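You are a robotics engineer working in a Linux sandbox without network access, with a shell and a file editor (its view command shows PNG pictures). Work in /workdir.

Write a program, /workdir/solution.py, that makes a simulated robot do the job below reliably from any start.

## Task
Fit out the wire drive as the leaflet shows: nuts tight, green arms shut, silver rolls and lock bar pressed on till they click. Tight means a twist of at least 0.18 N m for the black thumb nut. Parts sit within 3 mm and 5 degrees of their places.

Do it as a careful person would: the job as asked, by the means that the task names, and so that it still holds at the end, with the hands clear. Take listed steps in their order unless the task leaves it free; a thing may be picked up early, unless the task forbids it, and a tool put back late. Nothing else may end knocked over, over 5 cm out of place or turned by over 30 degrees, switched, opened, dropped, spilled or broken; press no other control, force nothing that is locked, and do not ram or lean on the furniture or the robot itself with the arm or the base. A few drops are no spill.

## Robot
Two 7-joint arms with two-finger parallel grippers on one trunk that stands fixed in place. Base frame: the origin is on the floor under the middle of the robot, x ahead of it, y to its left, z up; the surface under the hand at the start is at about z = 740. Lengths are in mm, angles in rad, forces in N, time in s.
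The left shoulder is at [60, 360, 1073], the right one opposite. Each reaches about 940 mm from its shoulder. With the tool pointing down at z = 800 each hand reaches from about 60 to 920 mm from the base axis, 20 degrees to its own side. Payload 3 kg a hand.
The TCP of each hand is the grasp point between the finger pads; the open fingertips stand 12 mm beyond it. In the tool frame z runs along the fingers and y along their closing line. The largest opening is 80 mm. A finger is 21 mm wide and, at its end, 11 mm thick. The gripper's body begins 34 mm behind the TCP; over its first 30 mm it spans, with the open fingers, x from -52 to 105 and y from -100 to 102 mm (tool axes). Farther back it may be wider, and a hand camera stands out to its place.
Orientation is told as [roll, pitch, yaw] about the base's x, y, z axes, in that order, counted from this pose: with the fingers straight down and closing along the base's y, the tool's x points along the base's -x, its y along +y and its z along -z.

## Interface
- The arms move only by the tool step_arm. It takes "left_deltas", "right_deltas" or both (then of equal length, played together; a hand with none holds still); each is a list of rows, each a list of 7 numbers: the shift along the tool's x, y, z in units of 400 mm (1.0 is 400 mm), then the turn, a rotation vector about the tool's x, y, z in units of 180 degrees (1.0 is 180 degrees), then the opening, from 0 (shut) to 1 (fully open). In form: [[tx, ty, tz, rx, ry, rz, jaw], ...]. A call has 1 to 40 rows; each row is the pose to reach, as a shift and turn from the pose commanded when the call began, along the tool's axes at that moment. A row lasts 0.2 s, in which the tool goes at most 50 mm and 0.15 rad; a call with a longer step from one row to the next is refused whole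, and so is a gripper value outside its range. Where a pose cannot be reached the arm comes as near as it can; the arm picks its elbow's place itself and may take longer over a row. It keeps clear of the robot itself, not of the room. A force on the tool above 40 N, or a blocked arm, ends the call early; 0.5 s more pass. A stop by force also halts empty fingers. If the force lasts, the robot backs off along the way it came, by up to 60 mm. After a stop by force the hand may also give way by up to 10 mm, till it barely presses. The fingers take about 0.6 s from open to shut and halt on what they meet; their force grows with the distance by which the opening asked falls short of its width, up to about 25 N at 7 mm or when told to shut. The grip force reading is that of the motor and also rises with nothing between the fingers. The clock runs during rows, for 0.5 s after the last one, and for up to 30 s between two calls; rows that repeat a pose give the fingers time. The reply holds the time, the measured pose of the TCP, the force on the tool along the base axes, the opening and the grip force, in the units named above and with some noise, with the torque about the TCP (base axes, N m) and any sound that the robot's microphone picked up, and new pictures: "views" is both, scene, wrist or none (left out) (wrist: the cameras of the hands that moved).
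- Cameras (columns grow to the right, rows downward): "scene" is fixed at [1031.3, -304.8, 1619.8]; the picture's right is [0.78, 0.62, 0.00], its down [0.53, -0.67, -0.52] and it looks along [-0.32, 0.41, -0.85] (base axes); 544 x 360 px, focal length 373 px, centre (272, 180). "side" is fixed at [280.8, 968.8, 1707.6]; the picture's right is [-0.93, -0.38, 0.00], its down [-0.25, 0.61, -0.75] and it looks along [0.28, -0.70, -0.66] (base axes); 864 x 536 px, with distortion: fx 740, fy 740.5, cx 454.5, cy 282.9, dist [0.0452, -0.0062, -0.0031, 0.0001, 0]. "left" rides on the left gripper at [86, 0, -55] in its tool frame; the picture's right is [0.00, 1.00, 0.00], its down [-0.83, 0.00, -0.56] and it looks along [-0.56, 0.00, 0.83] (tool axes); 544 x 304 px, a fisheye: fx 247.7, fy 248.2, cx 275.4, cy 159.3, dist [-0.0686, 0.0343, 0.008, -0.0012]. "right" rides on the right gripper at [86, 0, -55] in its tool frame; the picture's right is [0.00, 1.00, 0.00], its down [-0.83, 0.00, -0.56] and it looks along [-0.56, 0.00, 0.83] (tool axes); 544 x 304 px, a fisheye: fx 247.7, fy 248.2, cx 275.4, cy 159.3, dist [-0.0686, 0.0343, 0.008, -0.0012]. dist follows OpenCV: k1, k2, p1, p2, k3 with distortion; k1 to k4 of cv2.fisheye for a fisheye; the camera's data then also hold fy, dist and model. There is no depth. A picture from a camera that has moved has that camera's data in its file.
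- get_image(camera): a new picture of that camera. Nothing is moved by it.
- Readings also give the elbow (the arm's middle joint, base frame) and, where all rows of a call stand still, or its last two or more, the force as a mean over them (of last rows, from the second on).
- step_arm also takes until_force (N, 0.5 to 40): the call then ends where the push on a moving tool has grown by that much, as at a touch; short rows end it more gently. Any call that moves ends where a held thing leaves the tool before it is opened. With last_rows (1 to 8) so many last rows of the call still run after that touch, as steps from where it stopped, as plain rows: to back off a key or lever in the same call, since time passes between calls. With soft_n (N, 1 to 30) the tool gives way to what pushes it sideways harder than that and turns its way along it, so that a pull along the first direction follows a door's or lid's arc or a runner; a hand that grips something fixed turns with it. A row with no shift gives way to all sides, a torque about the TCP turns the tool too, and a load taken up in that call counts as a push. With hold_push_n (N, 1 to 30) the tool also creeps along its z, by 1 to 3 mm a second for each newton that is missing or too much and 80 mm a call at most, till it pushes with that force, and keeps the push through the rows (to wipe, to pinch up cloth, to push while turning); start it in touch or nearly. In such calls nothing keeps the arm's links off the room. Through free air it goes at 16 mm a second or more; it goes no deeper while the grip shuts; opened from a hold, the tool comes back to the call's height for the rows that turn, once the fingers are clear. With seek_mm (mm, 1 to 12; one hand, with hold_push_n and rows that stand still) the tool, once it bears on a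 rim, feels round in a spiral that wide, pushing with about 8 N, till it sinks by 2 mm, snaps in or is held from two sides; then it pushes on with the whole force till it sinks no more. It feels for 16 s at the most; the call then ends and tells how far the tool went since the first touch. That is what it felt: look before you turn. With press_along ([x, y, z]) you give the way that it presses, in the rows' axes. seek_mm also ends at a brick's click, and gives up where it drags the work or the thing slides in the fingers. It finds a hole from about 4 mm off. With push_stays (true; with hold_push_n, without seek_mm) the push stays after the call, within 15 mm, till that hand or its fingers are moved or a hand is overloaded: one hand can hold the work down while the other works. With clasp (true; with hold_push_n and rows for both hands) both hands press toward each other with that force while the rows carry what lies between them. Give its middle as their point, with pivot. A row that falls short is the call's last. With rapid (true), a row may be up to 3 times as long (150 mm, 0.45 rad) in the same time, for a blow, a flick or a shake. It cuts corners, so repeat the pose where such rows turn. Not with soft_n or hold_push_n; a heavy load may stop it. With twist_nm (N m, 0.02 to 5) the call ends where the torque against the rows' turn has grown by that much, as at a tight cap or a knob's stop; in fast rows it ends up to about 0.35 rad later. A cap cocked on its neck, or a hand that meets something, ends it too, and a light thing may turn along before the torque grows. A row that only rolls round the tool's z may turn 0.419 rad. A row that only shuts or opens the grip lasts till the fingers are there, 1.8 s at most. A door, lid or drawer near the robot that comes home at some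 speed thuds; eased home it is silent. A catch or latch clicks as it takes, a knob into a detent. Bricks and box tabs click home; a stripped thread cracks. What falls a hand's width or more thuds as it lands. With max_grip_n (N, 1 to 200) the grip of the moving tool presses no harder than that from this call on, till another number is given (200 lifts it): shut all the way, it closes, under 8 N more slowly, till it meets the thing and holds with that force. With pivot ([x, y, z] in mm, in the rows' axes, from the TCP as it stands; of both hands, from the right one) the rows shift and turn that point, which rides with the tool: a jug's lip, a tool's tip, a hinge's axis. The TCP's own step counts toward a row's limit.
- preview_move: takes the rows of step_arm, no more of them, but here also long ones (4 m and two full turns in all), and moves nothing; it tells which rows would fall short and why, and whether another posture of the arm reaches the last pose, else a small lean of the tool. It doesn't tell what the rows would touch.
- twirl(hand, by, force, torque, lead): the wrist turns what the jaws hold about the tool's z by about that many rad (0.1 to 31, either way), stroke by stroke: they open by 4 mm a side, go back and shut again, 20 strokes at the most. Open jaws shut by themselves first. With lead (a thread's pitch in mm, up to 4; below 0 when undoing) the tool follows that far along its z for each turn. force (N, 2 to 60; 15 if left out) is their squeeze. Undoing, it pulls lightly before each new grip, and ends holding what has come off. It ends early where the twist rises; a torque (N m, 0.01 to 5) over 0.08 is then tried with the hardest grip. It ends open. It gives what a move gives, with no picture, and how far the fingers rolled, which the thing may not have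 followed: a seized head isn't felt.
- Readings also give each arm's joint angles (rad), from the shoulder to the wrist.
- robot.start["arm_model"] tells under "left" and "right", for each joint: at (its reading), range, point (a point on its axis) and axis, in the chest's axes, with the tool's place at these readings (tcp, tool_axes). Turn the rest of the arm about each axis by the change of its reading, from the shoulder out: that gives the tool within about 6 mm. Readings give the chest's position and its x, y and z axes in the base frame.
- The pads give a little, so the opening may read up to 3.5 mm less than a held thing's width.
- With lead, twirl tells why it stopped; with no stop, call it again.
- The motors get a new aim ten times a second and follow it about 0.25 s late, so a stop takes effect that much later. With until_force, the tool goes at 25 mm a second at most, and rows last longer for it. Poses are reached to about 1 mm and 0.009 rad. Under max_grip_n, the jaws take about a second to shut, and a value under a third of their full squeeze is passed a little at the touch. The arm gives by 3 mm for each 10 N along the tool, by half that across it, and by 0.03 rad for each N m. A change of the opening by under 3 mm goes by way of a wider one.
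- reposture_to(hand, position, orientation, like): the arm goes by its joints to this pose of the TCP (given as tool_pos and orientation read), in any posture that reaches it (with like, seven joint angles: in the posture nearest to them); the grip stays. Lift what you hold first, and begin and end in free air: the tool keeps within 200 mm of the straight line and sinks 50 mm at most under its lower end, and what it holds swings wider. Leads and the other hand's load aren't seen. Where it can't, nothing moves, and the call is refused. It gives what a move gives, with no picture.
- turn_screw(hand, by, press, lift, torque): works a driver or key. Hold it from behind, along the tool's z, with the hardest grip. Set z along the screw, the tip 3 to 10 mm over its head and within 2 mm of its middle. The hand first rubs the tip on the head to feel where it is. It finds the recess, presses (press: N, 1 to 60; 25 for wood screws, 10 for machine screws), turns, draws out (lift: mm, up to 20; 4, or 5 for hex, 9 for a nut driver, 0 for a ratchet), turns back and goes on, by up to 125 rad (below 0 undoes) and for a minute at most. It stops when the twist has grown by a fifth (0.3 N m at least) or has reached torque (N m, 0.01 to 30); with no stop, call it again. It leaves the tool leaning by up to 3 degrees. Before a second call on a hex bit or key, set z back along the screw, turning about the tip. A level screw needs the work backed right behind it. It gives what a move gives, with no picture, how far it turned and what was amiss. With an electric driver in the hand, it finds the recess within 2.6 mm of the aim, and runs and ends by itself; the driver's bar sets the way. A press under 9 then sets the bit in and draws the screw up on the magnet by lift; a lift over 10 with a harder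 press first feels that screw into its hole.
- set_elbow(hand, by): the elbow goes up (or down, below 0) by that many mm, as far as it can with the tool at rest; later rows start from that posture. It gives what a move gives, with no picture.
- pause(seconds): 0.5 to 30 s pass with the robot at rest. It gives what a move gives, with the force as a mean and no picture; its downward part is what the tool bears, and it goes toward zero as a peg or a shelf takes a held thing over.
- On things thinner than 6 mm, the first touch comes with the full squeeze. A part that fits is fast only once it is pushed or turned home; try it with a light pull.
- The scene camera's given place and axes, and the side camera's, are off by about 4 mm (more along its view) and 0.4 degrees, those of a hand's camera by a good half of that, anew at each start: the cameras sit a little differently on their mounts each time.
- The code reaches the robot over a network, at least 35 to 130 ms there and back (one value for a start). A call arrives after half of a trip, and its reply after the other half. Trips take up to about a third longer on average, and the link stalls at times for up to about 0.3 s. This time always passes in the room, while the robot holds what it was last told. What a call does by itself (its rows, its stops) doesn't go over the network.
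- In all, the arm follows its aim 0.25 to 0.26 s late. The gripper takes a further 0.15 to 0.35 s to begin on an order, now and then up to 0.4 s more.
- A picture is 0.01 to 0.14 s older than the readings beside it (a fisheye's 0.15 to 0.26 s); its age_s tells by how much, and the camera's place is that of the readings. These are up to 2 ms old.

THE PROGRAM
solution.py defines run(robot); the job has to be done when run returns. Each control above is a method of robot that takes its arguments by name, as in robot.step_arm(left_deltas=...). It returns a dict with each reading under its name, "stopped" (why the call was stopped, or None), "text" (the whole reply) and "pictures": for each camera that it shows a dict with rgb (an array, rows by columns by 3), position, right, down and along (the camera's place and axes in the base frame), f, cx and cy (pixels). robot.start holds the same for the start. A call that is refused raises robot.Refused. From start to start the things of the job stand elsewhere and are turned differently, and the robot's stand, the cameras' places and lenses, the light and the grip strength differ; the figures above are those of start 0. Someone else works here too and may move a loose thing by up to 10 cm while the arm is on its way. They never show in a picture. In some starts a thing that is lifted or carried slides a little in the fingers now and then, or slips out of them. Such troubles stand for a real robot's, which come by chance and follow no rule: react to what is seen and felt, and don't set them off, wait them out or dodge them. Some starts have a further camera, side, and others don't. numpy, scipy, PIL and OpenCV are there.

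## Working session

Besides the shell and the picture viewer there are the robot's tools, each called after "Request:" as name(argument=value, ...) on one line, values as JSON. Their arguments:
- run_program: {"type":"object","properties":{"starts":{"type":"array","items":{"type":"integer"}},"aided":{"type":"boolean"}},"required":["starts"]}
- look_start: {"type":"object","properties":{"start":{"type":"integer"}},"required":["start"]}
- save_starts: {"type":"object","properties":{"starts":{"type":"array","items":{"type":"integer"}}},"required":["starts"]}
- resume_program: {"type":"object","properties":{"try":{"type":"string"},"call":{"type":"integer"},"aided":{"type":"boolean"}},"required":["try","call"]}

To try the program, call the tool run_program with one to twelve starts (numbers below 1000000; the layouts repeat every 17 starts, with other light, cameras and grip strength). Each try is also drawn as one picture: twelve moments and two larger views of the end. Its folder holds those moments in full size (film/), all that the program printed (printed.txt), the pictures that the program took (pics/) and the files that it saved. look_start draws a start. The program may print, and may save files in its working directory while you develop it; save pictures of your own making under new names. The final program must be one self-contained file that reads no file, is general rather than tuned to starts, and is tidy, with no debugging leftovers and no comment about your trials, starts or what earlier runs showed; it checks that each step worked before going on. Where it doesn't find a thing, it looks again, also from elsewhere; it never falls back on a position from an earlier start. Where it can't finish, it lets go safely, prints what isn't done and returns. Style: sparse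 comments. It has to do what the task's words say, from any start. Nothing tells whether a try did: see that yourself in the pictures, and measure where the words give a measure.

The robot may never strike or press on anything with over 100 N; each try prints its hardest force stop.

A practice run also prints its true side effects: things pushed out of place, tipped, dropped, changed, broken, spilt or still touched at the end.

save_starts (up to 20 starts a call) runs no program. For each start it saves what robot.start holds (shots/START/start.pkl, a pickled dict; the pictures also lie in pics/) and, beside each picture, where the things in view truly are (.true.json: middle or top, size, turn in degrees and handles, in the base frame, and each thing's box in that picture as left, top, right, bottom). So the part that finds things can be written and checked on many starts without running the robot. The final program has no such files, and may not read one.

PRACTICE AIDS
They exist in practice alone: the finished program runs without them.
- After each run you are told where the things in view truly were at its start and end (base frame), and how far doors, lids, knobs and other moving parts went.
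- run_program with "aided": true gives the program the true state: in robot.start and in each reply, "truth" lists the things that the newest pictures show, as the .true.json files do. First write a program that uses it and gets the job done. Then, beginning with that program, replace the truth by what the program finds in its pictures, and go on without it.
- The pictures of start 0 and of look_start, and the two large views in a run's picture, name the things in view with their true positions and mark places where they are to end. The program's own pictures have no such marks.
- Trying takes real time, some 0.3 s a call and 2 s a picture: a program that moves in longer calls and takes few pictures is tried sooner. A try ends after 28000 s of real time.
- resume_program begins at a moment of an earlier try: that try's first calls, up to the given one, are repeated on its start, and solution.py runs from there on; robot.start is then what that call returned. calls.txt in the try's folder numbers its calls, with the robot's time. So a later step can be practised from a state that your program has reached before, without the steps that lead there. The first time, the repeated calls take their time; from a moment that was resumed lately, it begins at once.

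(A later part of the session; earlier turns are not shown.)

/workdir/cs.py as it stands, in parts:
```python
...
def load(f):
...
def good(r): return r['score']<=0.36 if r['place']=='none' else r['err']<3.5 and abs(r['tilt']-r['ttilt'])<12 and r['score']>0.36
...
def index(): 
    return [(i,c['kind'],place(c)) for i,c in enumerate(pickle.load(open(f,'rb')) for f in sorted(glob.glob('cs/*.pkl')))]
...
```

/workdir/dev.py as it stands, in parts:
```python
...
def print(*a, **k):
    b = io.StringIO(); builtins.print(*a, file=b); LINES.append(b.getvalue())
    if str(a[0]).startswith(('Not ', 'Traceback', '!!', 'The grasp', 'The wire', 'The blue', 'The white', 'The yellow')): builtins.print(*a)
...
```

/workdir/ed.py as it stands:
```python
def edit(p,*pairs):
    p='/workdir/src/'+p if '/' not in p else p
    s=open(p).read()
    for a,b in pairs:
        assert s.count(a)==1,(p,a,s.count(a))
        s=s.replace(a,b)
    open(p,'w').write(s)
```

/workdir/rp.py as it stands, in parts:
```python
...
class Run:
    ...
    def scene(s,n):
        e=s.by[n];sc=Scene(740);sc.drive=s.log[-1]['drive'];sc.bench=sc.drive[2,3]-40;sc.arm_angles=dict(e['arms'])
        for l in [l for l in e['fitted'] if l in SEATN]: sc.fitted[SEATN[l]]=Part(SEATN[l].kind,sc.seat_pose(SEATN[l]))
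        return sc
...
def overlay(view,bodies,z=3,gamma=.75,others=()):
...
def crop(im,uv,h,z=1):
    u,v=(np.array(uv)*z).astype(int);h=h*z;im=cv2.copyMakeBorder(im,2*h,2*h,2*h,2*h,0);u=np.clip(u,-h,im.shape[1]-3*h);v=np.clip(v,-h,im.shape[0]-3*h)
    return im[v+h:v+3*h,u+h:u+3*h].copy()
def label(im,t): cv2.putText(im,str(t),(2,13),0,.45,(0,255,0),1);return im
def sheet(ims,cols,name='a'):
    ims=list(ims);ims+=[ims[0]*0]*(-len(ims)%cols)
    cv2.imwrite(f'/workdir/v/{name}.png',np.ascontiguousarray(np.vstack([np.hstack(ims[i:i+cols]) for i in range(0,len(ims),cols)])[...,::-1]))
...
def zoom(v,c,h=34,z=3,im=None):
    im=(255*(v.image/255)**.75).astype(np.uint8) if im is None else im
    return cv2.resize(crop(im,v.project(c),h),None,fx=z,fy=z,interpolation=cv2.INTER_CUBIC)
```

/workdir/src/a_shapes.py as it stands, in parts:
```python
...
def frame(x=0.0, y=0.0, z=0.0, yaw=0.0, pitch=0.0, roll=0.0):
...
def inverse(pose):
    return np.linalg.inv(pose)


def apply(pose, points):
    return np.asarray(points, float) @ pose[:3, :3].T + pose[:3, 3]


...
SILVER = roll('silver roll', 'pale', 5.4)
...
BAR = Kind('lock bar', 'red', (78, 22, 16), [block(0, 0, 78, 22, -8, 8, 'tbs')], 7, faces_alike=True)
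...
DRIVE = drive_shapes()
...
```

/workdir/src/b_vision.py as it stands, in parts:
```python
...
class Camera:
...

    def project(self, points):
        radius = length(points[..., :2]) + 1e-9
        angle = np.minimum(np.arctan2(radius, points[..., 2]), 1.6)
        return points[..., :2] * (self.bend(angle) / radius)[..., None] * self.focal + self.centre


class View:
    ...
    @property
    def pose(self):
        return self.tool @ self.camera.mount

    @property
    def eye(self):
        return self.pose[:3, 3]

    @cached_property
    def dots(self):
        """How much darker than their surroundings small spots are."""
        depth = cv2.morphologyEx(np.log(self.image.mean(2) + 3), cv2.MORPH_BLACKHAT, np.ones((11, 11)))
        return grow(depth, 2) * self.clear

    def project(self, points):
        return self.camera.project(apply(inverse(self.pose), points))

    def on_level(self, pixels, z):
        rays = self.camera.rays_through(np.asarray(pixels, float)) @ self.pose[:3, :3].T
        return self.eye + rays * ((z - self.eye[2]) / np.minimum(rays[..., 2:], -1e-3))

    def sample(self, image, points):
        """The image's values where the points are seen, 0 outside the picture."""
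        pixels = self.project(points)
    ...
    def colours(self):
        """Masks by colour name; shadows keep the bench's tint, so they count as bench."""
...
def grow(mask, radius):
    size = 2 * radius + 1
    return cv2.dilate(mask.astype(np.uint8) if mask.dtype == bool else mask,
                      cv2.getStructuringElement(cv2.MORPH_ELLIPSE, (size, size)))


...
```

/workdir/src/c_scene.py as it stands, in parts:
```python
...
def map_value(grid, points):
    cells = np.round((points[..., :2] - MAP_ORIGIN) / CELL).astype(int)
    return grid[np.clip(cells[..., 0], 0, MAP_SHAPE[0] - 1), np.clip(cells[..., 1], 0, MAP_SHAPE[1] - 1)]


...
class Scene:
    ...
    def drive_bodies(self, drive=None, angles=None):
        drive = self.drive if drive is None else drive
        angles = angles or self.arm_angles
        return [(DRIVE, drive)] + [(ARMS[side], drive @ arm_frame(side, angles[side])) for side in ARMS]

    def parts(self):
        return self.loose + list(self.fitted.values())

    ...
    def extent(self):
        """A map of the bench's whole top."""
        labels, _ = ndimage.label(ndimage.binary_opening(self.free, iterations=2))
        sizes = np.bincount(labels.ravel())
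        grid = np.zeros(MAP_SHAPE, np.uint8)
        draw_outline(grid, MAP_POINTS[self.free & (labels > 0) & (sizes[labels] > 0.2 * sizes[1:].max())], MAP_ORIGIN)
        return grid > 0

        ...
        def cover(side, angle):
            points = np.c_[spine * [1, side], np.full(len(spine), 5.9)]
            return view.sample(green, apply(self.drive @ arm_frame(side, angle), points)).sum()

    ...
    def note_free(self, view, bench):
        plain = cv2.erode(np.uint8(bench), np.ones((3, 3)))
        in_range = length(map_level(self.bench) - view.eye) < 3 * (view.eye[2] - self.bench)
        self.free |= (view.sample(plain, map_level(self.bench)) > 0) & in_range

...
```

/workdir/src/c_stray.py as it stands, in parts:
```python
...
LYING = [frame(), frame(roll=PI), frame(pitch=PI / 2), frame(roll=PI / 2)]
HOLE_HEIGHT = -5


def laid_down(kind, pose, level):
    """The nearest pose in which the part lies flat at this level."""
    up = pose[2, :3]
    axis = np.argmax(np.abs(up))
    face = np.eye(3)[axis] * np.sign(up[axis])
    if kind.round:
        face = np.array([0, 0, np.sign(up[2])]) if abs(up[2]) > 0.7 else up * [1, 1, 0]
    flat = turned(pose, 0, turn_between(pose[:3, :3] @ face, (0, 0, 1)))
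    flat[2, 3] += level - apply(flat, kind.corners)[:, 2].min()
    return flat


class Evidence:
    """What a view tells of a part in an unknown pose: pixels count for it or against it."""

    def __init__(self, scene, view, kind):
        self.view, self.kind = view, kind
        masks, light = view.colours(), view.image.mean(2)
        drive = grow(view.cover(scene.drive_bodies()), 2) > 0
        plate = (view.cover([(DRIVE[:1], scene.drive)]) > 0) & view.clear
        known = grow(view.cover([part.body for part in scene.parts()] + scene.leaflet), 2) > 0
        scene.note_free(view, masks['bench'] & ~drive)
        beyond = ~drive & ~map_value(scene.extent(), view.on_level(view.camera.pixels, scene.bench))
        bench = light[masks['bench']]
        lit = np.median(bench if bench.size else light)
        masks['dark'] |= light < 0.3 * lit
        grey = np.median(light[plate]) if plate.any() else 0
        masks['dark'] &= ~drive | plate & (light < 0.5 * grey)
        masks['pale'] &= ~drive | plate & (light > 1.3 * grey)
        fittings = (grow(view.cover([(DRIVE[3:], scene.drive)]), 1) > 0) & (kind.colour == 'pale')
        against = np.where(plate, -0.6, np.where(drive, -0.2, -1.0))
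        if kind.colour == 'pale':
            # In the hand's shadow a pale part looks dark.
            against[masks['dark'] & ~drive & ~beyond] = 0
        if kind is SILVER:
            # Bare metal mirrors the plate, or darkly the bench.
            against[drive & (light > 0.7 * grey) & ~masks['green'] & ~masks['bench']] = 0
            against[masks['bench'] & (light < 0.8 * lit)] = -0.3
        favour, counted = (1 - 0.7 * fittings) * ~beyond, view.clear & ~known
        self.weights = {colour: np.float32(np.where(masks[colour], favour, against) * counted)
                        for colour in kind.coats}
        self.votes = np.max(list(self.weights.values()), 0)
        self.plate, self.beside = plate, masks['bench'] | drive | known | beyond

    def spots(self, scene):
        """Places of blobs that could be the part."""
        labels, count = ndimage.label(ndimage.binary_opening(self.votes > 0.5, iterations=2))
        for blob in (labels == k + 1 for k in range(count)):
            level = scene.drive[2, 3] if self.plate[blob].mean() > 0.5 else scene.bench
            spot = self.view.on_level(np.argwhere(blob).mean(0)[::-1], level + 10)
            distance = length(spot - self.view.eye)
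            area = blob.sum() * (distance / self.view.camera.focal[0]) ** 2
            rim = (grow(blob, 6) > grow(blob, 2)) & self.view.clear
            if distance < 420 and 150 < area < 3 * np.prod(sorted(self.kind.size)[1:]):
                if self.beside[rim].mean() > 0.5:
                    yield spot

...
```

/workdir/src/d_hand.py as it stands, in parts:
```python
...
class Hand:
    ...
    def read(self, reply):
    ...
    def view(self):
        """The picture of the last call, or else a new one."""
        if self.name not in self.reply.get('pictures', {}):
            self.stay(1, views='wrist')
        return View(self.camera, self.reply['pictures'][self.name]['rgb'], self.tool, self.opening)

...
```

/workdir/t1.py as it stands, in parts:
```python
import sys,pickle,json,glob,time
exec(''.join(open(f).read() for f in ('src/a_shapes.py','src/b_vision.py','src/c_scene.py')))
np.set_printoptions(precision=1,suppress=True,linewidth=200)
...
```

View /workdir/v/a.png

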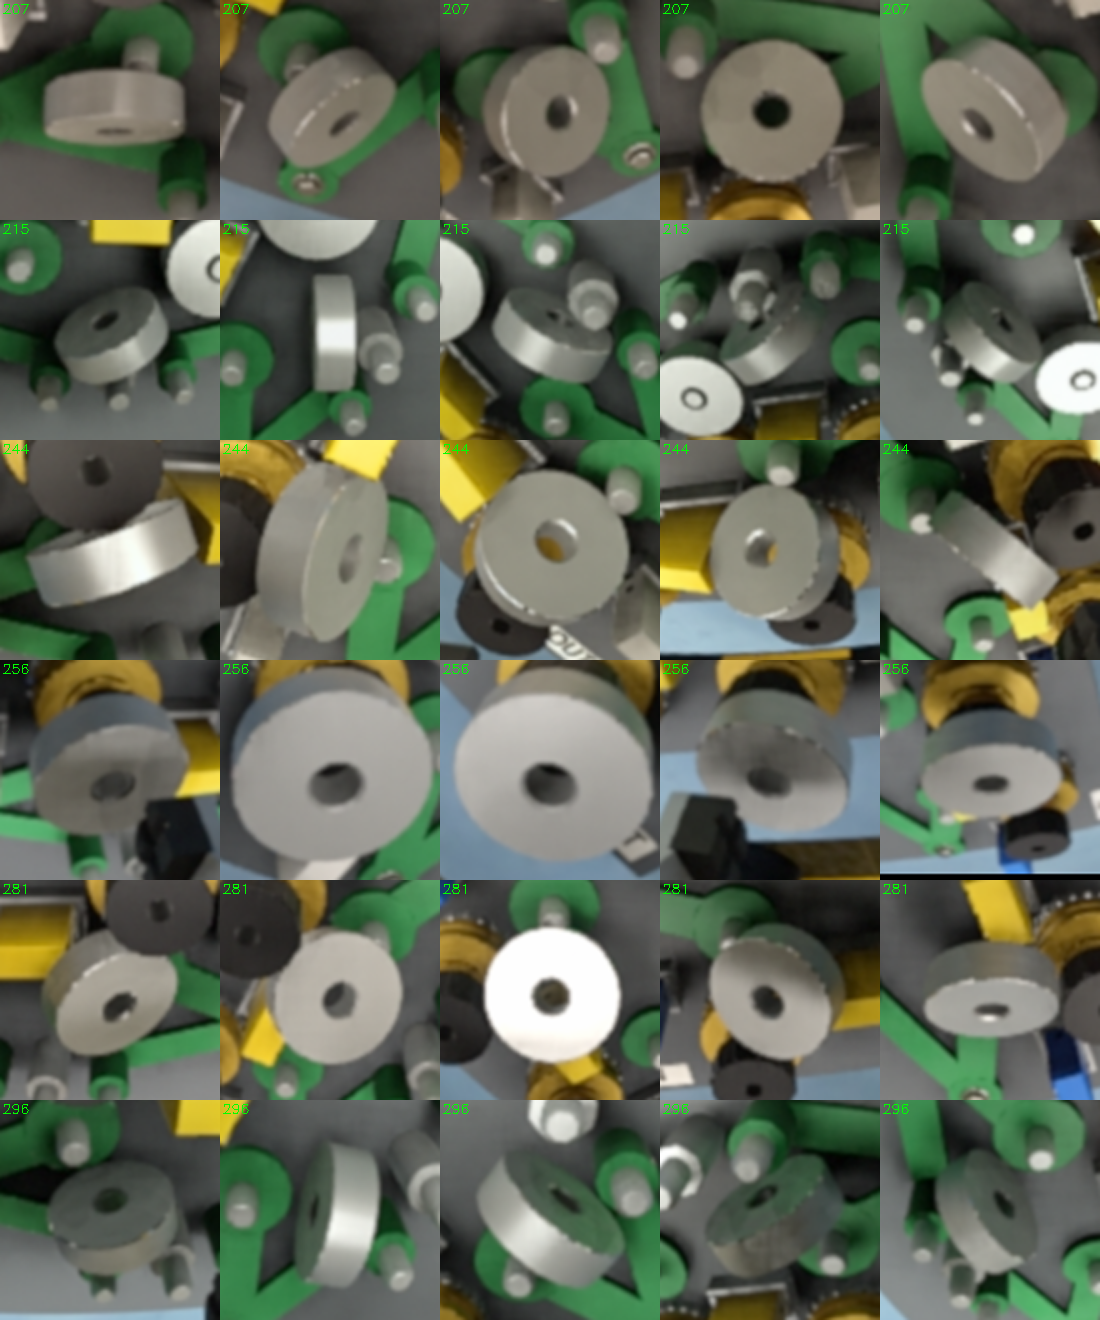

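View /workdir/v/b.png

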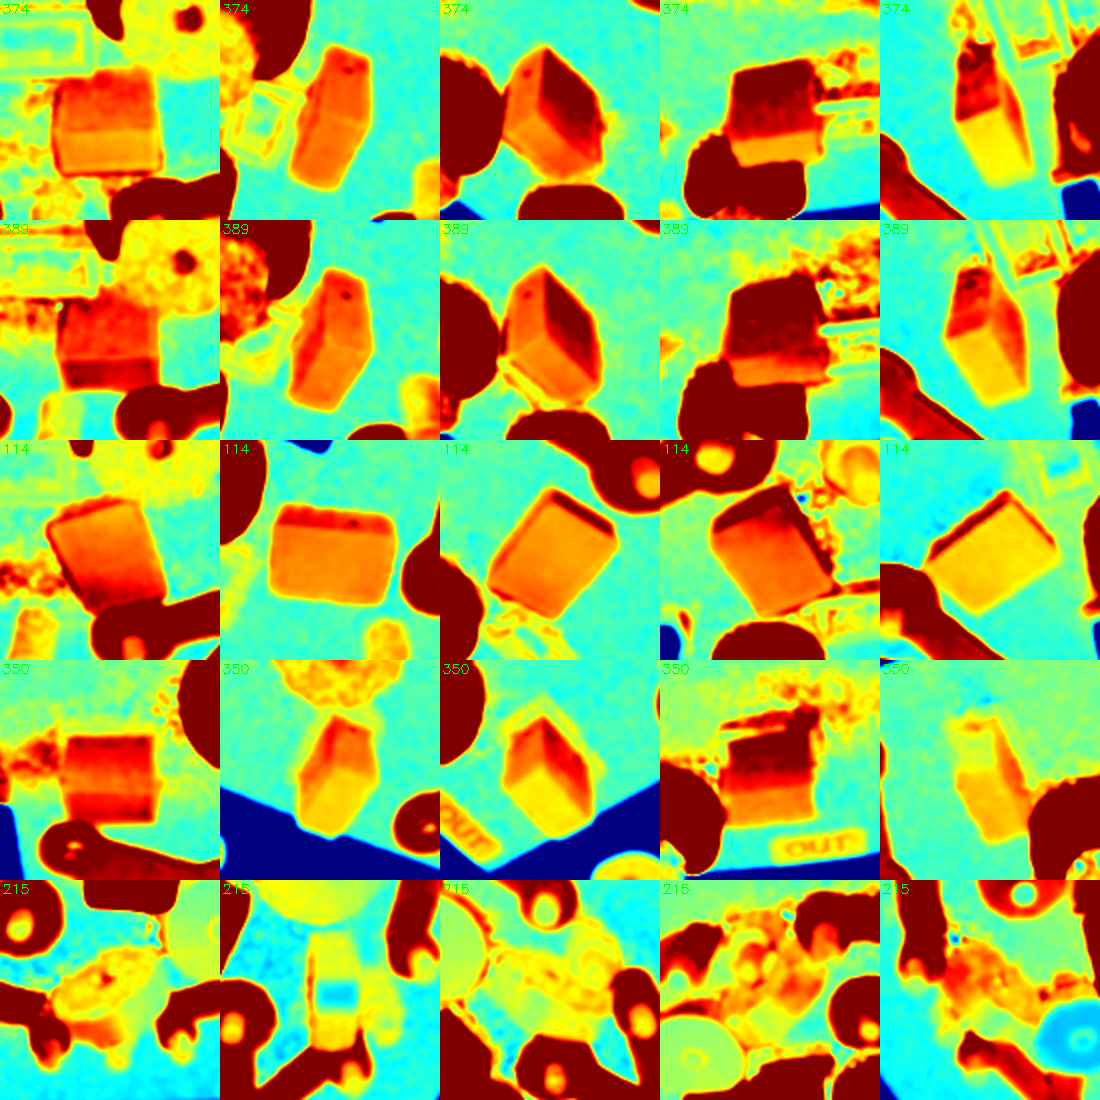

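```bash
cd /workdir && for i in $(seq 55); do pgrep -f "cs.py base" >/dev/null || break; sleep 10; done; cat base.txt
```

```text
(no output)
```

```bash
cd /workdir && for i in $(seq 55); do pgrep -f "cs.py base" >/dev/null || break; sleep 10; done; cat base.txt; ps aux | grep "cs.py" | head -4
```

```text
agent     7925  0.0  0.0   4320  2648 ?        S    01:58   0:00 grep cs.py
```

```bash
cd /workdir && for i in $(seq 55); do pgrep -f "cs.py base" >/dev/null || break; sleep 10; done; cat base.txt
```

```text
('bench', 'blue guide') 20 / 20 scores [0.7  0.74 0.79 0.87 0.91]
('bench', 'gold roll') 19 / 19 scores [0.85 0.88 0.93 0.94 0.96]
('bench', 'lock bar') 45 / 45 scores [0.74 0.82 0.89 0.96 0.98]
('bench', 'silver roll') 37 / 37 scores [0.51 0.54 0.87 0.92 0.94]
('bench', 'thumb nut') 30 / 30 scores [0.76 0.79 0.85 0.87 0.88]
('bench', 'white guide') 12 / 12 scores [0.68 0.7  0.83 0.89 0.89]
('bench', 'yellow guide') 22 / 22 scores [0.74 0.75 0.79 0.89 0.91]
('drive', 'blue guide') 2 / 2 scores [0.58 0.58 0.6  0.62 0.62]
('drive', 'gold roll') 1 / 1 scores [0.73 0.73 0.73 0.73 0.73]
('drive', 'lock bar') 21 / 35 scores [0.33 0.34 0.67 0.88 0.93]
('drive', 'silver roll') 10 / 16 scores [-1.36  0.17  0.48  0.59  0.66]
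('drive', 'thumb nut') 3 / 3 scores [0.69 0.7  0.74 0.86 0.89]
('drive', 'white guide') 10 / 19 scores [0.15 0.26 0.39 0.74 0.75]
('drive', 'yellow guide') 9 / 9 scores [0.6  0.64 0.76 0.86 0.86]
('none', 'gold roll') 7 / 8 scores [-1.44 -0.84  0.08  0.28  0.51]
('none', 'lock bar') 7 / 9 scores [-0.69 -0.68 -0.67  0.74  0.9 ]
('none', 'silver roll') 70 / 73 scores [-3.22 -1.84 -0.54  0.29  0.91]
('none', 'thumb nut') 10 / 11 scores [-3.26 -3.25 -1.38  0.18  0.89]
('none', 'white guide') 15 / 16 scores [-1.67 -1.04 -0.42  0.35  0.39]
('none', 'yellow guide') 4 / 4 scores [0.   0.   0.07 0.28 0.34]
good 354 / 391 time 10.16443618240259
  63 033_start228:274 lock bar none s0.90 t0 [649. 390. 748.]
  73 037_start234:303 lock bar drive s0.48 t52/3 e5.2
  76 037_start234:349 lock bar drive s0.45 t73/3 e0.5
  80 037_start234:435 lock bar drive s0.33 t0/24 e14.4
  81 037_start234:447 lock bar drive s0.36 t0/22 e14.3
  82 037_start234:458 lock bar drive s0.36 t0/22 e14.4
  83 037_start234:471 lock bar drive s0.33 t0/26 e13.5
  84 037_start234:501 lock bar drive s0.39 t0/26 e13.4
  85 037_start234:507 lock bar drive s0.34 t0/26 e13.4
  86 037_start234:537 lock bar drive s0.40 t0/26 e13.4
  87 037_start234:565 lock bar drive s0.34 t0/26 e13.3
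  88 037_start234:595 lock bar drive s0.39 t0/26 e13.3
  89 037_start234:601 lock bar drive s0.34 t79/26 e10.4
  90 037_start234:631 lock bar drive s0.39 t0/26 e13.3
  91 037_start234:655 lock bar drive s0.36 t0/26 e13.3
  145 038_start247:22 gold roll none s0.51 t0 [522. 164. 747.]
  215 045_start404:265 silver roll drive s0.19 t55/90 e19.3
  218 045_start404:301 silver roll drive s0.23 t44/90 e27.4
  224 045_start404:392 silver roll drive s0.28 t64/90 e33.6
  225 045_start404:402 silver roll drive s-1.36 t4/90 e104.6
  274 045_start408:209 silver roll none s0.88 t0 [600.  -0. 747.]
  296 046_start411:186 silver roll drive s0.18 t64/90 e32.4
  301 046_start411:245 silver roll drive s0.15 t66/90 e25.9
  308 046_start411:299 silver roll none s0.41 t0 [810. 123. 786.]
  314 046_start411:397 silver roll none s0.91 t0 [657. 309. 746.]
  326 046_start413:231 lock bar none s0.69 t0 [746.  31. 805.]
  335 046_start414:77 thumb nut none s0.89 t180 [665. 135. 791.]
  350 048_start417:109 white guide drive s0.34 t0/0 e1.2
  352 048_start417:169 white guide drive s0.35 t0/0 e1.2
  353 048_start417:203 white guide drive s0.35 t3/0 e1.7
  369 050_start521:200 white guide drive s0.23 t144/0 e13.1
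  374 050_start521:239 white guide drive s0.27 t123/0 e18.7
  375 050_start521:246 white guide drive s0.28 t55/0 e13.5
  380 050_start521:310 white guide none s0.39 t30 [561.  58. 854.]
  384 050_start521:361 white guide drive s0.28 t42/0 e9.5
  385 050_start521:371 white guide drive s0.28 t56/0 e18.6
  389 050_start521:416 white guide drive s0.15 t52/0 e14.8
```

```bash
cd /workdir && cat > t58.py <<'EOF'
from cs import *
res={r['i']:r for r in pickle.load(open(sys.argv[1],'rb'))}
ims=[]
for i in map(int,sys.argv[2:]):
    c,sc,V,kind=load(i);p=res[i]['pose'];ctr=np.array(c['truth']['centre']) if c['truth'] else p[:3,3]
    h=95 if kind is BAR else 55
    row=[label(cv2.resize(crop(overlay(v,[(kind.shapes,p)],2),v.project(ctr),h,2),(220,220),interpolation=cv2.INTER_AREA),f"{i} {res[i]['score']:.2f}") for v in V];row+=[row[0]*0]*(5-len(row));ims+=row
sheet(ims,5)
EOF
export OMP_NUM_THREADS=1 OPENBLAS_NUM_THREADS=1; python t58.py base.pkl 73 80 84 308
```

```text
(no output)
```

View /workdir/v/a.png

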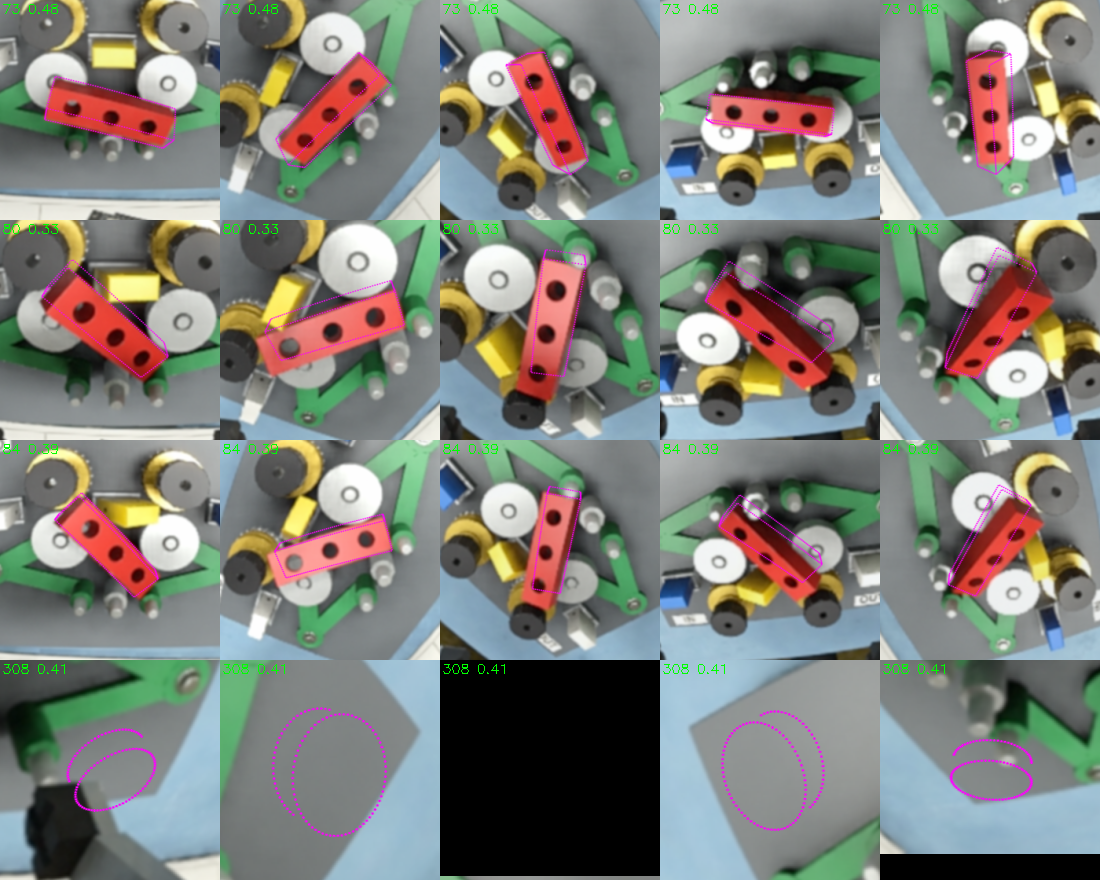

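```bash
cd /workdir && cat > t59.py <<'EOF'
from cs import *
import matplotlib
res={r['i']:r for r in pickle.load(open('base.pkl','rb'))}
EOF
python -c "import matplotlib" 2>&1; cat > t59.py <<'EOF'
from cs import *
res={r['i']:r for r in pickle.load(open('base.pkl','rb'))}
H={k:np.zeros((16,12)) for k in ('white','silver','plate')}
we=np.r_[-9,np.arange(-0.03,0.1201,0.015),9];we=we[:13];we[-1]=9
le=np.r_[0,np.arange(0.2,1.81,0.2),2.2,2.6,3,3.5,4,5,99]
for i,r in res.items():
    if r['place']!='drive' or r['kind'] not in ('white guide','silver roll'): continue
    c,sc,V,kind=load(i);T=c['truth']
    if kind is WHITE and T['tilt']==0: pose=frame(*T['centre'],np.radians(T['yaw']))
    elif good(r): pose=r['pose']
    else: continue
    for v in V:
        m=v.colours();light=v.image.mean(2)
        L=np.log(cv2.GaussianBlur(v.image,(0,0),1.2)+3);warm=(L[...,0]+L[...,1])/2-L[...,2]
        things=grow(v.cover([(DRIVE[3:],sc.drive)]+sc.drive_bodies()[1:]+[p.body for p in sc.parts()]),2)>0
        plate=(cv2.erode(v.cover([(DRIVE[:1],sc.drive)]),np.ones((5,5)))>0)&v.clear&~things
        grey=np.median(light[plate]);w=warm-np.median(warm[plate])
        own=v.cover([(kind.shapes,pose)])
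        a=(cv2.erode(own,np.ones((5,5)))>0)&plate;b=plate&(grow(own,3)==0)
        for k,s in ((kind.name.split()[0],a),('plate',b)): H[k]+=np.histogram2d(light[s]/grey,w[s],[le,we])[0]
np.set_printoptions(precision=0,linewidth=200)
print('warm edges',[round(float(x),3) for x in we])
for k,h in H.items():
    print(k)
    for l,row in zip(le,h/h.sum()*1000): 
        if row.sum()>1: print('%4.1f'%l,' '.join('%4d'%x if x>=.5 else '   .' for x in row))
EOF
export OMP_NUM_THREADS=1 OPENBLAS_NUM_THREADS=1; python t59.py
```

```text
Traceback (most recent call last):
  File "<string>", line 1, in <module>
    import matplotlib
ModuleNotFoundError: No module named 'matplotlib'
warm edges [-9.0, -0.03, -0.015, 0.0, 0.015, 0.03, 0.045, 0.06, 0.075, 0.09, 0.105, 0.12, 9.0]
white
 0.0    .    .    .    .    .    .    .    .    .    .    .   12
 0.2    .    .    .    .    .    .    .    .    0    2    3   42
 0.4    .    .    .    .    .    .    .    .    0    1    4   39
 0.6    .    .    .    .    .    .    .    0    2    4    7   37
 0.8    .    .    .    .    .    .    .    0    1    4   12   39
 1.0    .    .    .    .    .    .    .    1    1    7   18   30
 1.2    .    .    .    .    .    .    .    0    4   19   30   16
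 1.4    .    .    .    .    .    .    .    1    9   33   19    6
 1.6    .    .    .    .    .    .    .    3   14   17   16    1
 1.8    .    .   10    0    .    .    3   22   45   34   10    .
 2.2    .    .    4    5    4   15   11   75  119   35    .    .
 2.6    .    .    .    .    0    1    5   25   56   13    .    .
 3.0    .    .    .    .    .    2    1   12    2    .    .    .
silver
 0.0    .    .    .    .    .    .    .    .    .    .    .    1
 0.2    .    .    .    .    .    0    .    0    0    1    1    5
 0.4    .    .    .    .    .    1    2    4   11   16    9   29
 0.6    3    .    .    .    0    2    6    7    7   23   17   31
 0.8    3    0    0    .    0    2    8   11   15   16    3   18
 1.0    .    .    .    0    0    4   13   36   45   15    3   33
 1.2    .    .    .    .    0    9   16   46  107   45    8   13
 1.4    .    .    .    .    0    5   16   24   53   31   15    2
 1.6    .    .    .    .    1    7    5   13   30   19    .    .
 1.8    .    .    .    3    3    8    5    1    9    3    .    .
 2.2    2    3    5    2    1    3    9    0    .    .    .    .
 2.6    .    .    1    2    0    1    2    .    .    .    .    .
 3.0    .    .   20    .    .    .    .    .    .    .    .    .
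plate
 0.0    .    .    0    0    1    1    1    1    1    1    0    1
 0.2    .    1    5    8    8    6    3    1    0    .    .    .
 0.4    0    5   18   19   11    4    1    0    .    .    .    0
 0.6    2   12   57   37   14    4    1    .    .    .    .    0
 0.8    6   32  125   74   16    2    0    .    .    .    .    .
 1.0   10   43  122  105   17    1    .    .    .    .    .    .
 1.2    3   18   43   58   11    0    .    .    .    .    .    .
 1.4    .    1    8   19    7    .    .    .    .    .    .    .
 1.6    .    .    2    6    3    .    .    .    .    .    .    .
 1.8    .    .    .    1    1    .    .    .    .    .    .    .
```

```bash
cd /workdir && cat > e60.py <<'EOF'
from ed import edit
edit('b_vision.py',
("""    def project(self, points):
        return self.camera.project(apply(inverse(self.pose), points))
""","""    @cached_property
    def warmth(self):
        logs = np.log(cv2.GaussianBlur(self.image, (0, 0), 1.2) + 3)
        return logs[..., :2].mean(2) - logs[..., 2]

    def project(self, points):
        return self.camera.project(apply(inverse(self.pose), points))
"""))
edit('c_stray.py',
("""HOLE_HEIGHT = -5
""","""HOLE_HEIGHT = -5
TOLD_FROM = {'pale': ('gold', 'yellow', 'blue', 'red'), 'dark': (), 'gold': ('pale', 'blue', 'red'),
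             'yellow': ('pale', 'blue', 'red'), 'blue': ('pale', 'dark', 'gold', 'yellow', 'red'),
             'red': ('pale', 'dark', 'gold', 'yellow', 'blue')}
"""),
("""        known = grow(view.cover([part.body for part in scene.parts()] + scene.leaflet), 2) > 0
""","""        alike = [part for part in scene.parts() if part.kind.colour not in TOLD_FROM[kind.colour]]
        known, twins = (grow(view.cover([part.body for part in parts] + scene.leaflet), 2) > 0
                        for parts in (scene.parts(), alike))
"""),
("""        grey = np.median(light[plate]) if plate.any() else 0
        masks['dark'] &= ~drive | plate & (light < 0.5 * grey)
        masks['pale'] &= ~drive | plate & (light > 1.3 * grey)
""","""        bare = plate & (masks['pale'] | masks['dark']) & ~known
        grey, tint = (np.median(light[bare]), np.percentile(view.warmth[bare], 40)) if bare.any() else (0, 0)
        # Lit or shaded, a pale part is warmer in tint than the plate.
        warm = (view.warmth > tint + np.where(light < 0.5 * grey, 0.09, 0.04)) & (light > 0.25 * grey)
        masks['pale'] = np.where(drive, (masks['pale'] | masks['dark']) & plate & (warm | (light > 240)), masks['pale'])
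        masks['dark'] &= ~drive | plate & (light < 0.5 * grey)
"""),
("""            against[drive & (light > 0.7 * grey) & ~masks['green'] & ~masks['bench']] = 0
""","""            against[drive & ~plate & (light > 0.7 * grey) & ~masks['bench']] = 0
"""),
("""        favour, counted = (1 - 0.7 * fittings) * ~beyond, view.clear & ~known
        self.weights = {colour: np.float32(np.where(masks[colour], favour, against) * counted)
""","""        favour = (1 - 0.7 * fittings) * ~beyond * ~twins
        self.weights = {colour: np.float32(np.where(masks[colour], favour, against * ~known) * view.clear)
"""))
EOF
export OMP_NUM_THREADS=1 OPENBLAS_NUM_THREADS=1; python e60.py && cat > t61.py <<'EOF'
from cs import *
ims=[]
for i in map(int,sys.argv[1:]):
    c,sc,V,kind=load(i);ctr=np.array(c['truth']['centre']) if c['truth'] else np.r_[c['spot'][:2],790]
    row=[]
    for v in V:
        w=Evidence(sc,v,kind).votes
        im=np.dstack([np.clip(-w,0,1)*200,np.clip(w,0,1)*255,v.image.mean(2)*0.8]).astype(np.uint8)
        row.append(label(zoom(v,ctr,73,1,im),i))
    row+=[row[0]*0]*(5-len(row));ims+=[cv2.resize(r,(200,200)) for r in row]
sheet(ims,5)
EOF
python t61.py 374 215 224 296 244
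```

```text
(no output)
```

View /workdir/v/a.png

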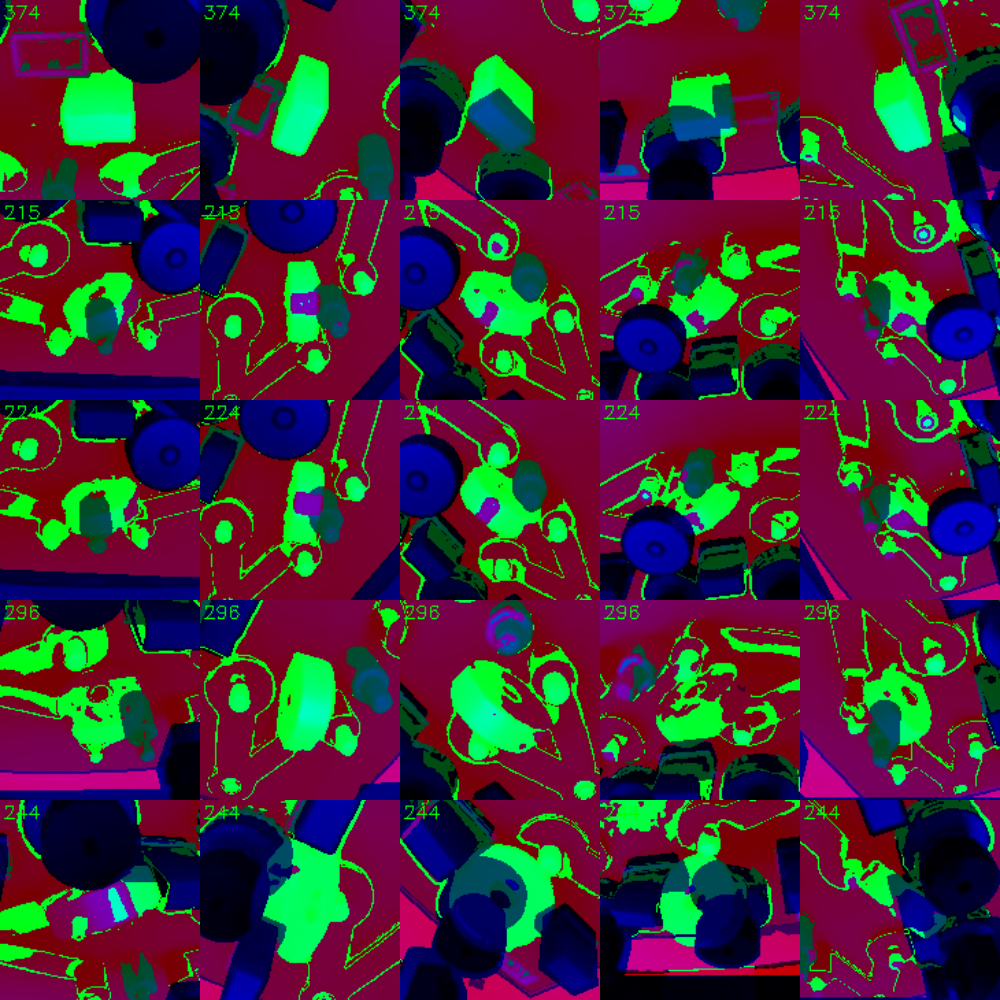

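```bash
cd /workdir && cat > e62.py <<'EOF'
from ed import edit
edit('b_vision.py',
("""    def warmth(self):
        logs = np.log(cv2.GaussianBlur(self.image, (0, 0), 1.2) + 3)
        return logs[..., :2].mean(2) - logs[..., 2]
""","""    def casts(self):
        \"\"\"How yellowish and how greenish each pixel is.\"\"\"
        return np.log(cv2.GaussianBlur(self.image, (0, 0), 1.2) + 3) @ [[0.5, -1], [0.5, 1], [-1, 0]]
"""))
edit('c_stray.py',
("""        bare = plate & (masks['pale'] | masks['dark']) & ~known
        grey, tint = (np.median(light[bare]), np.percentile(view.warmth[bare], 40)) if bare.any() else (0, 0)
        # Lit or shaded, a pale part is warmer in tint than the plate.
        warm = (view.warmth > tint + np.where(light < 0.5 * grey, 0.09, 0.04)) & (light > 0.25 * grey)
        masks['pale'] = np.where(drive, (masks['pale'] | masks['dark']) & plate & (warm | (light > 240)), masks['pale'])
        masks['dark'] &= ~drive | plate & (light < 0.5 * grey)
        fittings = (grow(view.cover([(DRIVE[3:], scene.drive)]), 1) > 0) & (kind.colour == 'pale')
""","""        greys = plate & (masks['pale'] | masks['dark'])
        bare = greys & ~known if (greys & ~known).any() else view.clear
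        shade = light / np.median(light[bare])
        warm, green = np.moveaxis(view.casts - np.percentile(view.casts[bare], 40, 0), 2, 0)
        # Lit or shaded, a pale part is warmer in tint than the plate.
        creamy = (warm > np.where(shade < 0.5, 0.09, 0.04)) & (green < 0.1) & (shade > 0.25)
        shiny = (light > 240) | (shade > 1.6) & (grow(ndimage.binary_opening(creamy, iterations=2), 6) > 0)
        masks['pale'] = masks['pale'] & ~drive | ndimage.binary_opening(greys & (creamy | shiny))
        masks['dark'] &= ~drive | plate & (shade < 0.5)
        arms = scene.drive_bodies()[1:]
        metal = [(DRIVE[3:], scene.drive)] + [(shapes[-3:], pose) for shapes, pose in arms]
        fittings = (grow(view.cover(metal), 1) > 0) & (kind.colour == 'pale')
"""),
("""            against[masks['dark'] & ~drive & ~beyond] = 0
""","""            against[masks['dark'] & ~drive & ~beyond] = 0
            against[plate & ((shade < 0.25) | (green > 0.1) & (grow(view.cover(arms), 2) == 0))] = 0
"""),
("""            against[drive & ~plate & (light > 0.7 * grey) & ~masks['bench']] = 0
""","""            against[drive & ~plate & (shade > 0.7) & ~masks['bench']] = 0
"""))
EOF
export OMP_NUM_THREADS=1 OPENBLAS_NUM_THREADS=1; python e62.py && python t61.py 374 215 281 296 244 && time python cs.py r1.pkl "place=='drive' and (kind in ('white guide','silver roll') or i in (73,76,80,84,89))"
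```

```text
('drive', 'lock bar') 5 / 5 scores [0.81 0.83 0.88 0.89 0.9 ]
('drive', 'silver roll') 14 / 16 scores [-0.15  0.44  0.68  0.81  0.83]
('drive', 'white guide') 19 / 19 scores [0.59 0.63 0.76 0.87 0.88]
good 38 / 40 time 12.675695365667343
  246 045_start406:222 silver roll drive s0.30 t90/63 e12.9
  256 045_start407:241 silver roll drive s-0.15 t63/0 e44.7
real	4m21.109s
user	7m22.419s
sys	0m6.331s
```

View /workdir/v/a.png

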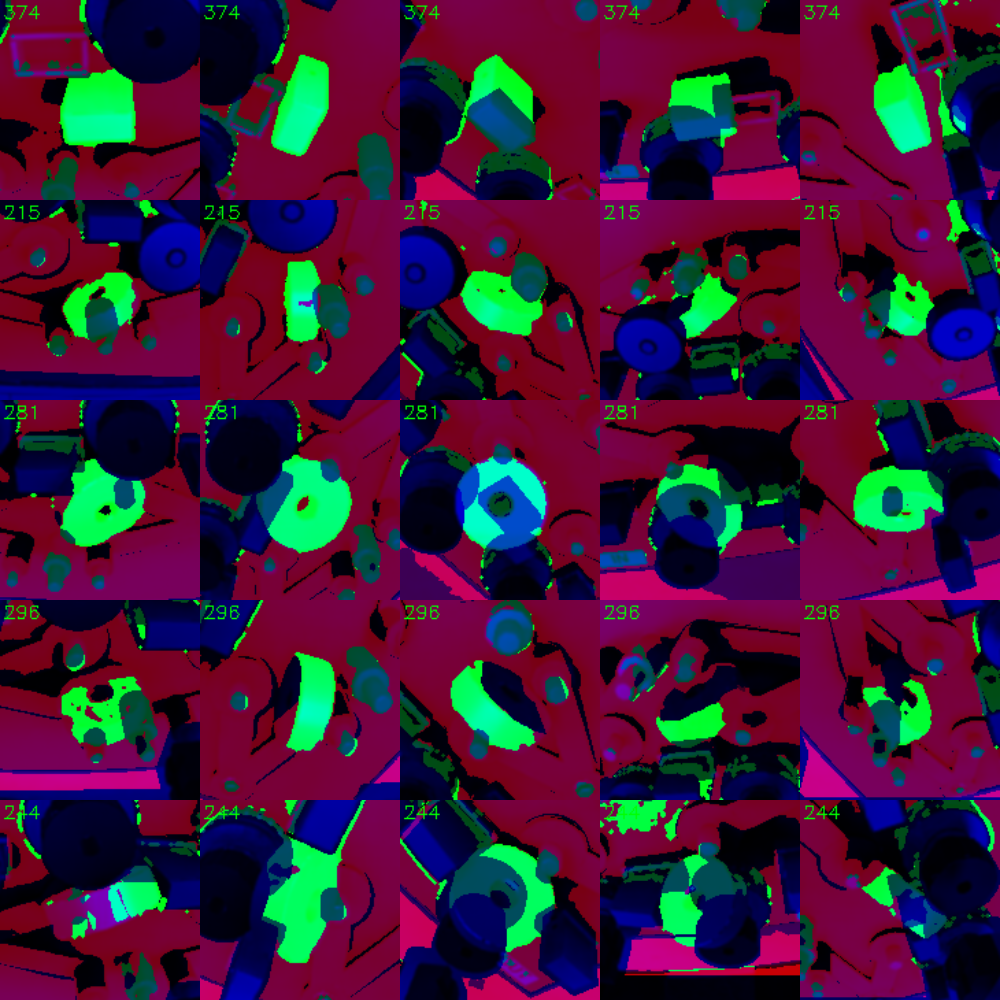

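```bash
cd /workdir && export OMP_NUM_THREADS=1 OPENBLAS_NUM_THREADS=1; cat > t61.py <<'EOF'
from cs import *
ims=[]
for i in map(int,sys.argv[1:]):
    c,sc,V,kind=load(i);ctr=np.array(c['truth']['centre']) if c['truth'] else np.r_[c['spot'][:2],790]
    row=[];raw=[]
    for v in V:
        w=Evidence(sc,v,kind).votes
        im=np.dstack([np.clip(-w,0,1)*200,np.clip(w,0,1)*255,v.image.mean(2)*0.8]).astype(np.uint8)
        row.append(label(zoom(v,ctr,100,1,im),i));raw.append(zoom(v,ctr,100,1))
    for r in (raw,row): ims+=r+[r[0]*0]*(5-len(r))
sheet(ims,5)
EOF
python t61.py 246 256
```

```text
(no output)
```

View /workdir/v/a.png

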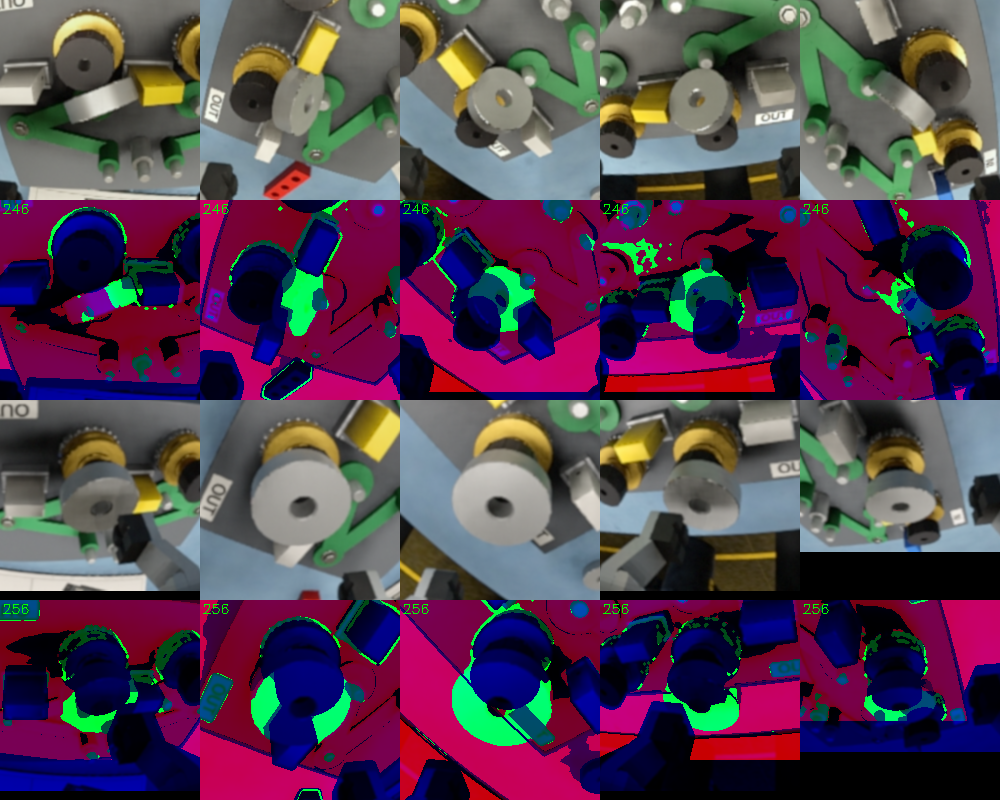

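```bash
cd /workdir && python - <<'EOF'
import re
s=open('src/c_stray.py').read()
a=s.index("TOLD_FROM = ");b=s.index("\n\n\ndef laid_down")
s=s[:a].rstrip('\n')+s[b:]
a=s.index("class Evidence:");b=s.index("    def spots(self, scene):")
s=s[:a]+'''def pale_on_plate(view, greys, bare):
    """Lit or shaded, a pale part is warmer in tint than the plate; returns that mask, shade and green cast."""
    light = view.image.mean(2)
    shade = light / np.median(light[bare])
    warm, green = np.moveaxis(view.casts - np.percentile(view.casts[bare], 40, 0), 2, 0)
    creamy = (warm > np.where(shade < 0.5, 0.09, 0.04)) & (green < 0.1) & (shade > 0.25)
    shiny = (light > 240) | (shade > 1.5) & (grow(ndimage.binary_opening(creamy, iterations=2), 8) > 0)
    return ndimage.binary_opening(greys & (creamy | shiny)), shade, green


class Evidence:
    """What a view tells of a part in an unknown pose: pixels count for it or against it."""

    def __init__(self, scene, view, kind):
        def covered(bodies, margin=2):
            return grow(view.cover(bodies), margin) > 0

        self.view, self.kind = view, kind
        masks, light = view.colours(), view.image.mean(2)
        parts, arms = [part.body for part in scene.parts()], scene.drive_bodies()[1:]
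        drive, known = covered(scene.drive_bodies()), covered(parts + scene.leaflet)
        plate = covered([(DRIVE[:1], scene.drive)], 0) & view.clear
        scene.note_free(view, masks['bench'] & ~drive)
        beyond = ~drive & ~map_value(scene.extent(), view.on_level(view.camera.pixels, scene.bench))
        lit = np.median(light[masks['bench']] if masks['bench'].any() else light)
        masks['dark'] |= light < 0.3 * lit
        greys = plate & (masks['pale'] | masks['dark'])
        pale, shade, green = pale_on_plate(view, greys, greys & ~known if (greys & ~known).any() else view.clear)
        masks['pale'] = masks['pale'] & ~drive | pale
        masks['dark'] &= ~drive | plate & (shade < 0.5)
        twins = covered([part.body for part in scene.parts() if part.kind.colour == kind.colour] + scene.leaflet)
        favour, against = 1.0 * ~(beyond | twins), np.where(plate, -0.6, np.where(drive, -0.2, -1.0))
        if kind.colour == 'pale':
            metal = [(DRIVE[3:], scene.drive)] + [(shapes[-3:], pose) for shapes, pose in arms]
            favour[covered(metal, 3) & ~covered(parts, 0)] *= 0.3
            favour[known & (shade < 1.1)] = 0
            # It may look dark in the hand's shadow, and green beside an arm.
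            against[masks['dark'] & ~drive & ~beyond | plate & ((shade < 0.25) | (green > 0.1) & ~covered(arms))] = 0
        elif kind not in (BAR, BLUE):
            favour[known] = 0
        if kind is SILVER:
            # Bare metal mirrors what is round it.
            against[drive & ~plate & (shade > 0.7) & ~masks['bench']] = 0
            against[masks['bench'] & (light < 0.8 * lit)] = -0.3
        self.weights = {colour: np.float32(np.where(masks[colour], favour, against * ~known) * view.clear)
                        for colour in kind.coats}
        self.votes = np.max(list(self.weights.values()), 0)
        self.plate, self.beside = plate, masks['bench'] | drive | known | beyond

'''+s[b:]
open('src/c_stray.py','w').write(s)
EOF
export OMP_NUM_THREADS=1 OPENBLAS_NUM_THREADS=1; time python cs.py r2.pkl "place=='drive' and kind in ('silver roll',) or i in (350,374,389)"
```

```text
('drive', 'silver roll') 16 / 16 scores [0.57 0.6  0.75 0.8  0.82]
('drive', 'white guide') 3 / 3 scores [0.61 0.64 0.75 0.76 0.76]
good 19 / 19 time 9.707200690319663
real	1m38.344s
user	2m56.932s
sys	0m3.939s
```

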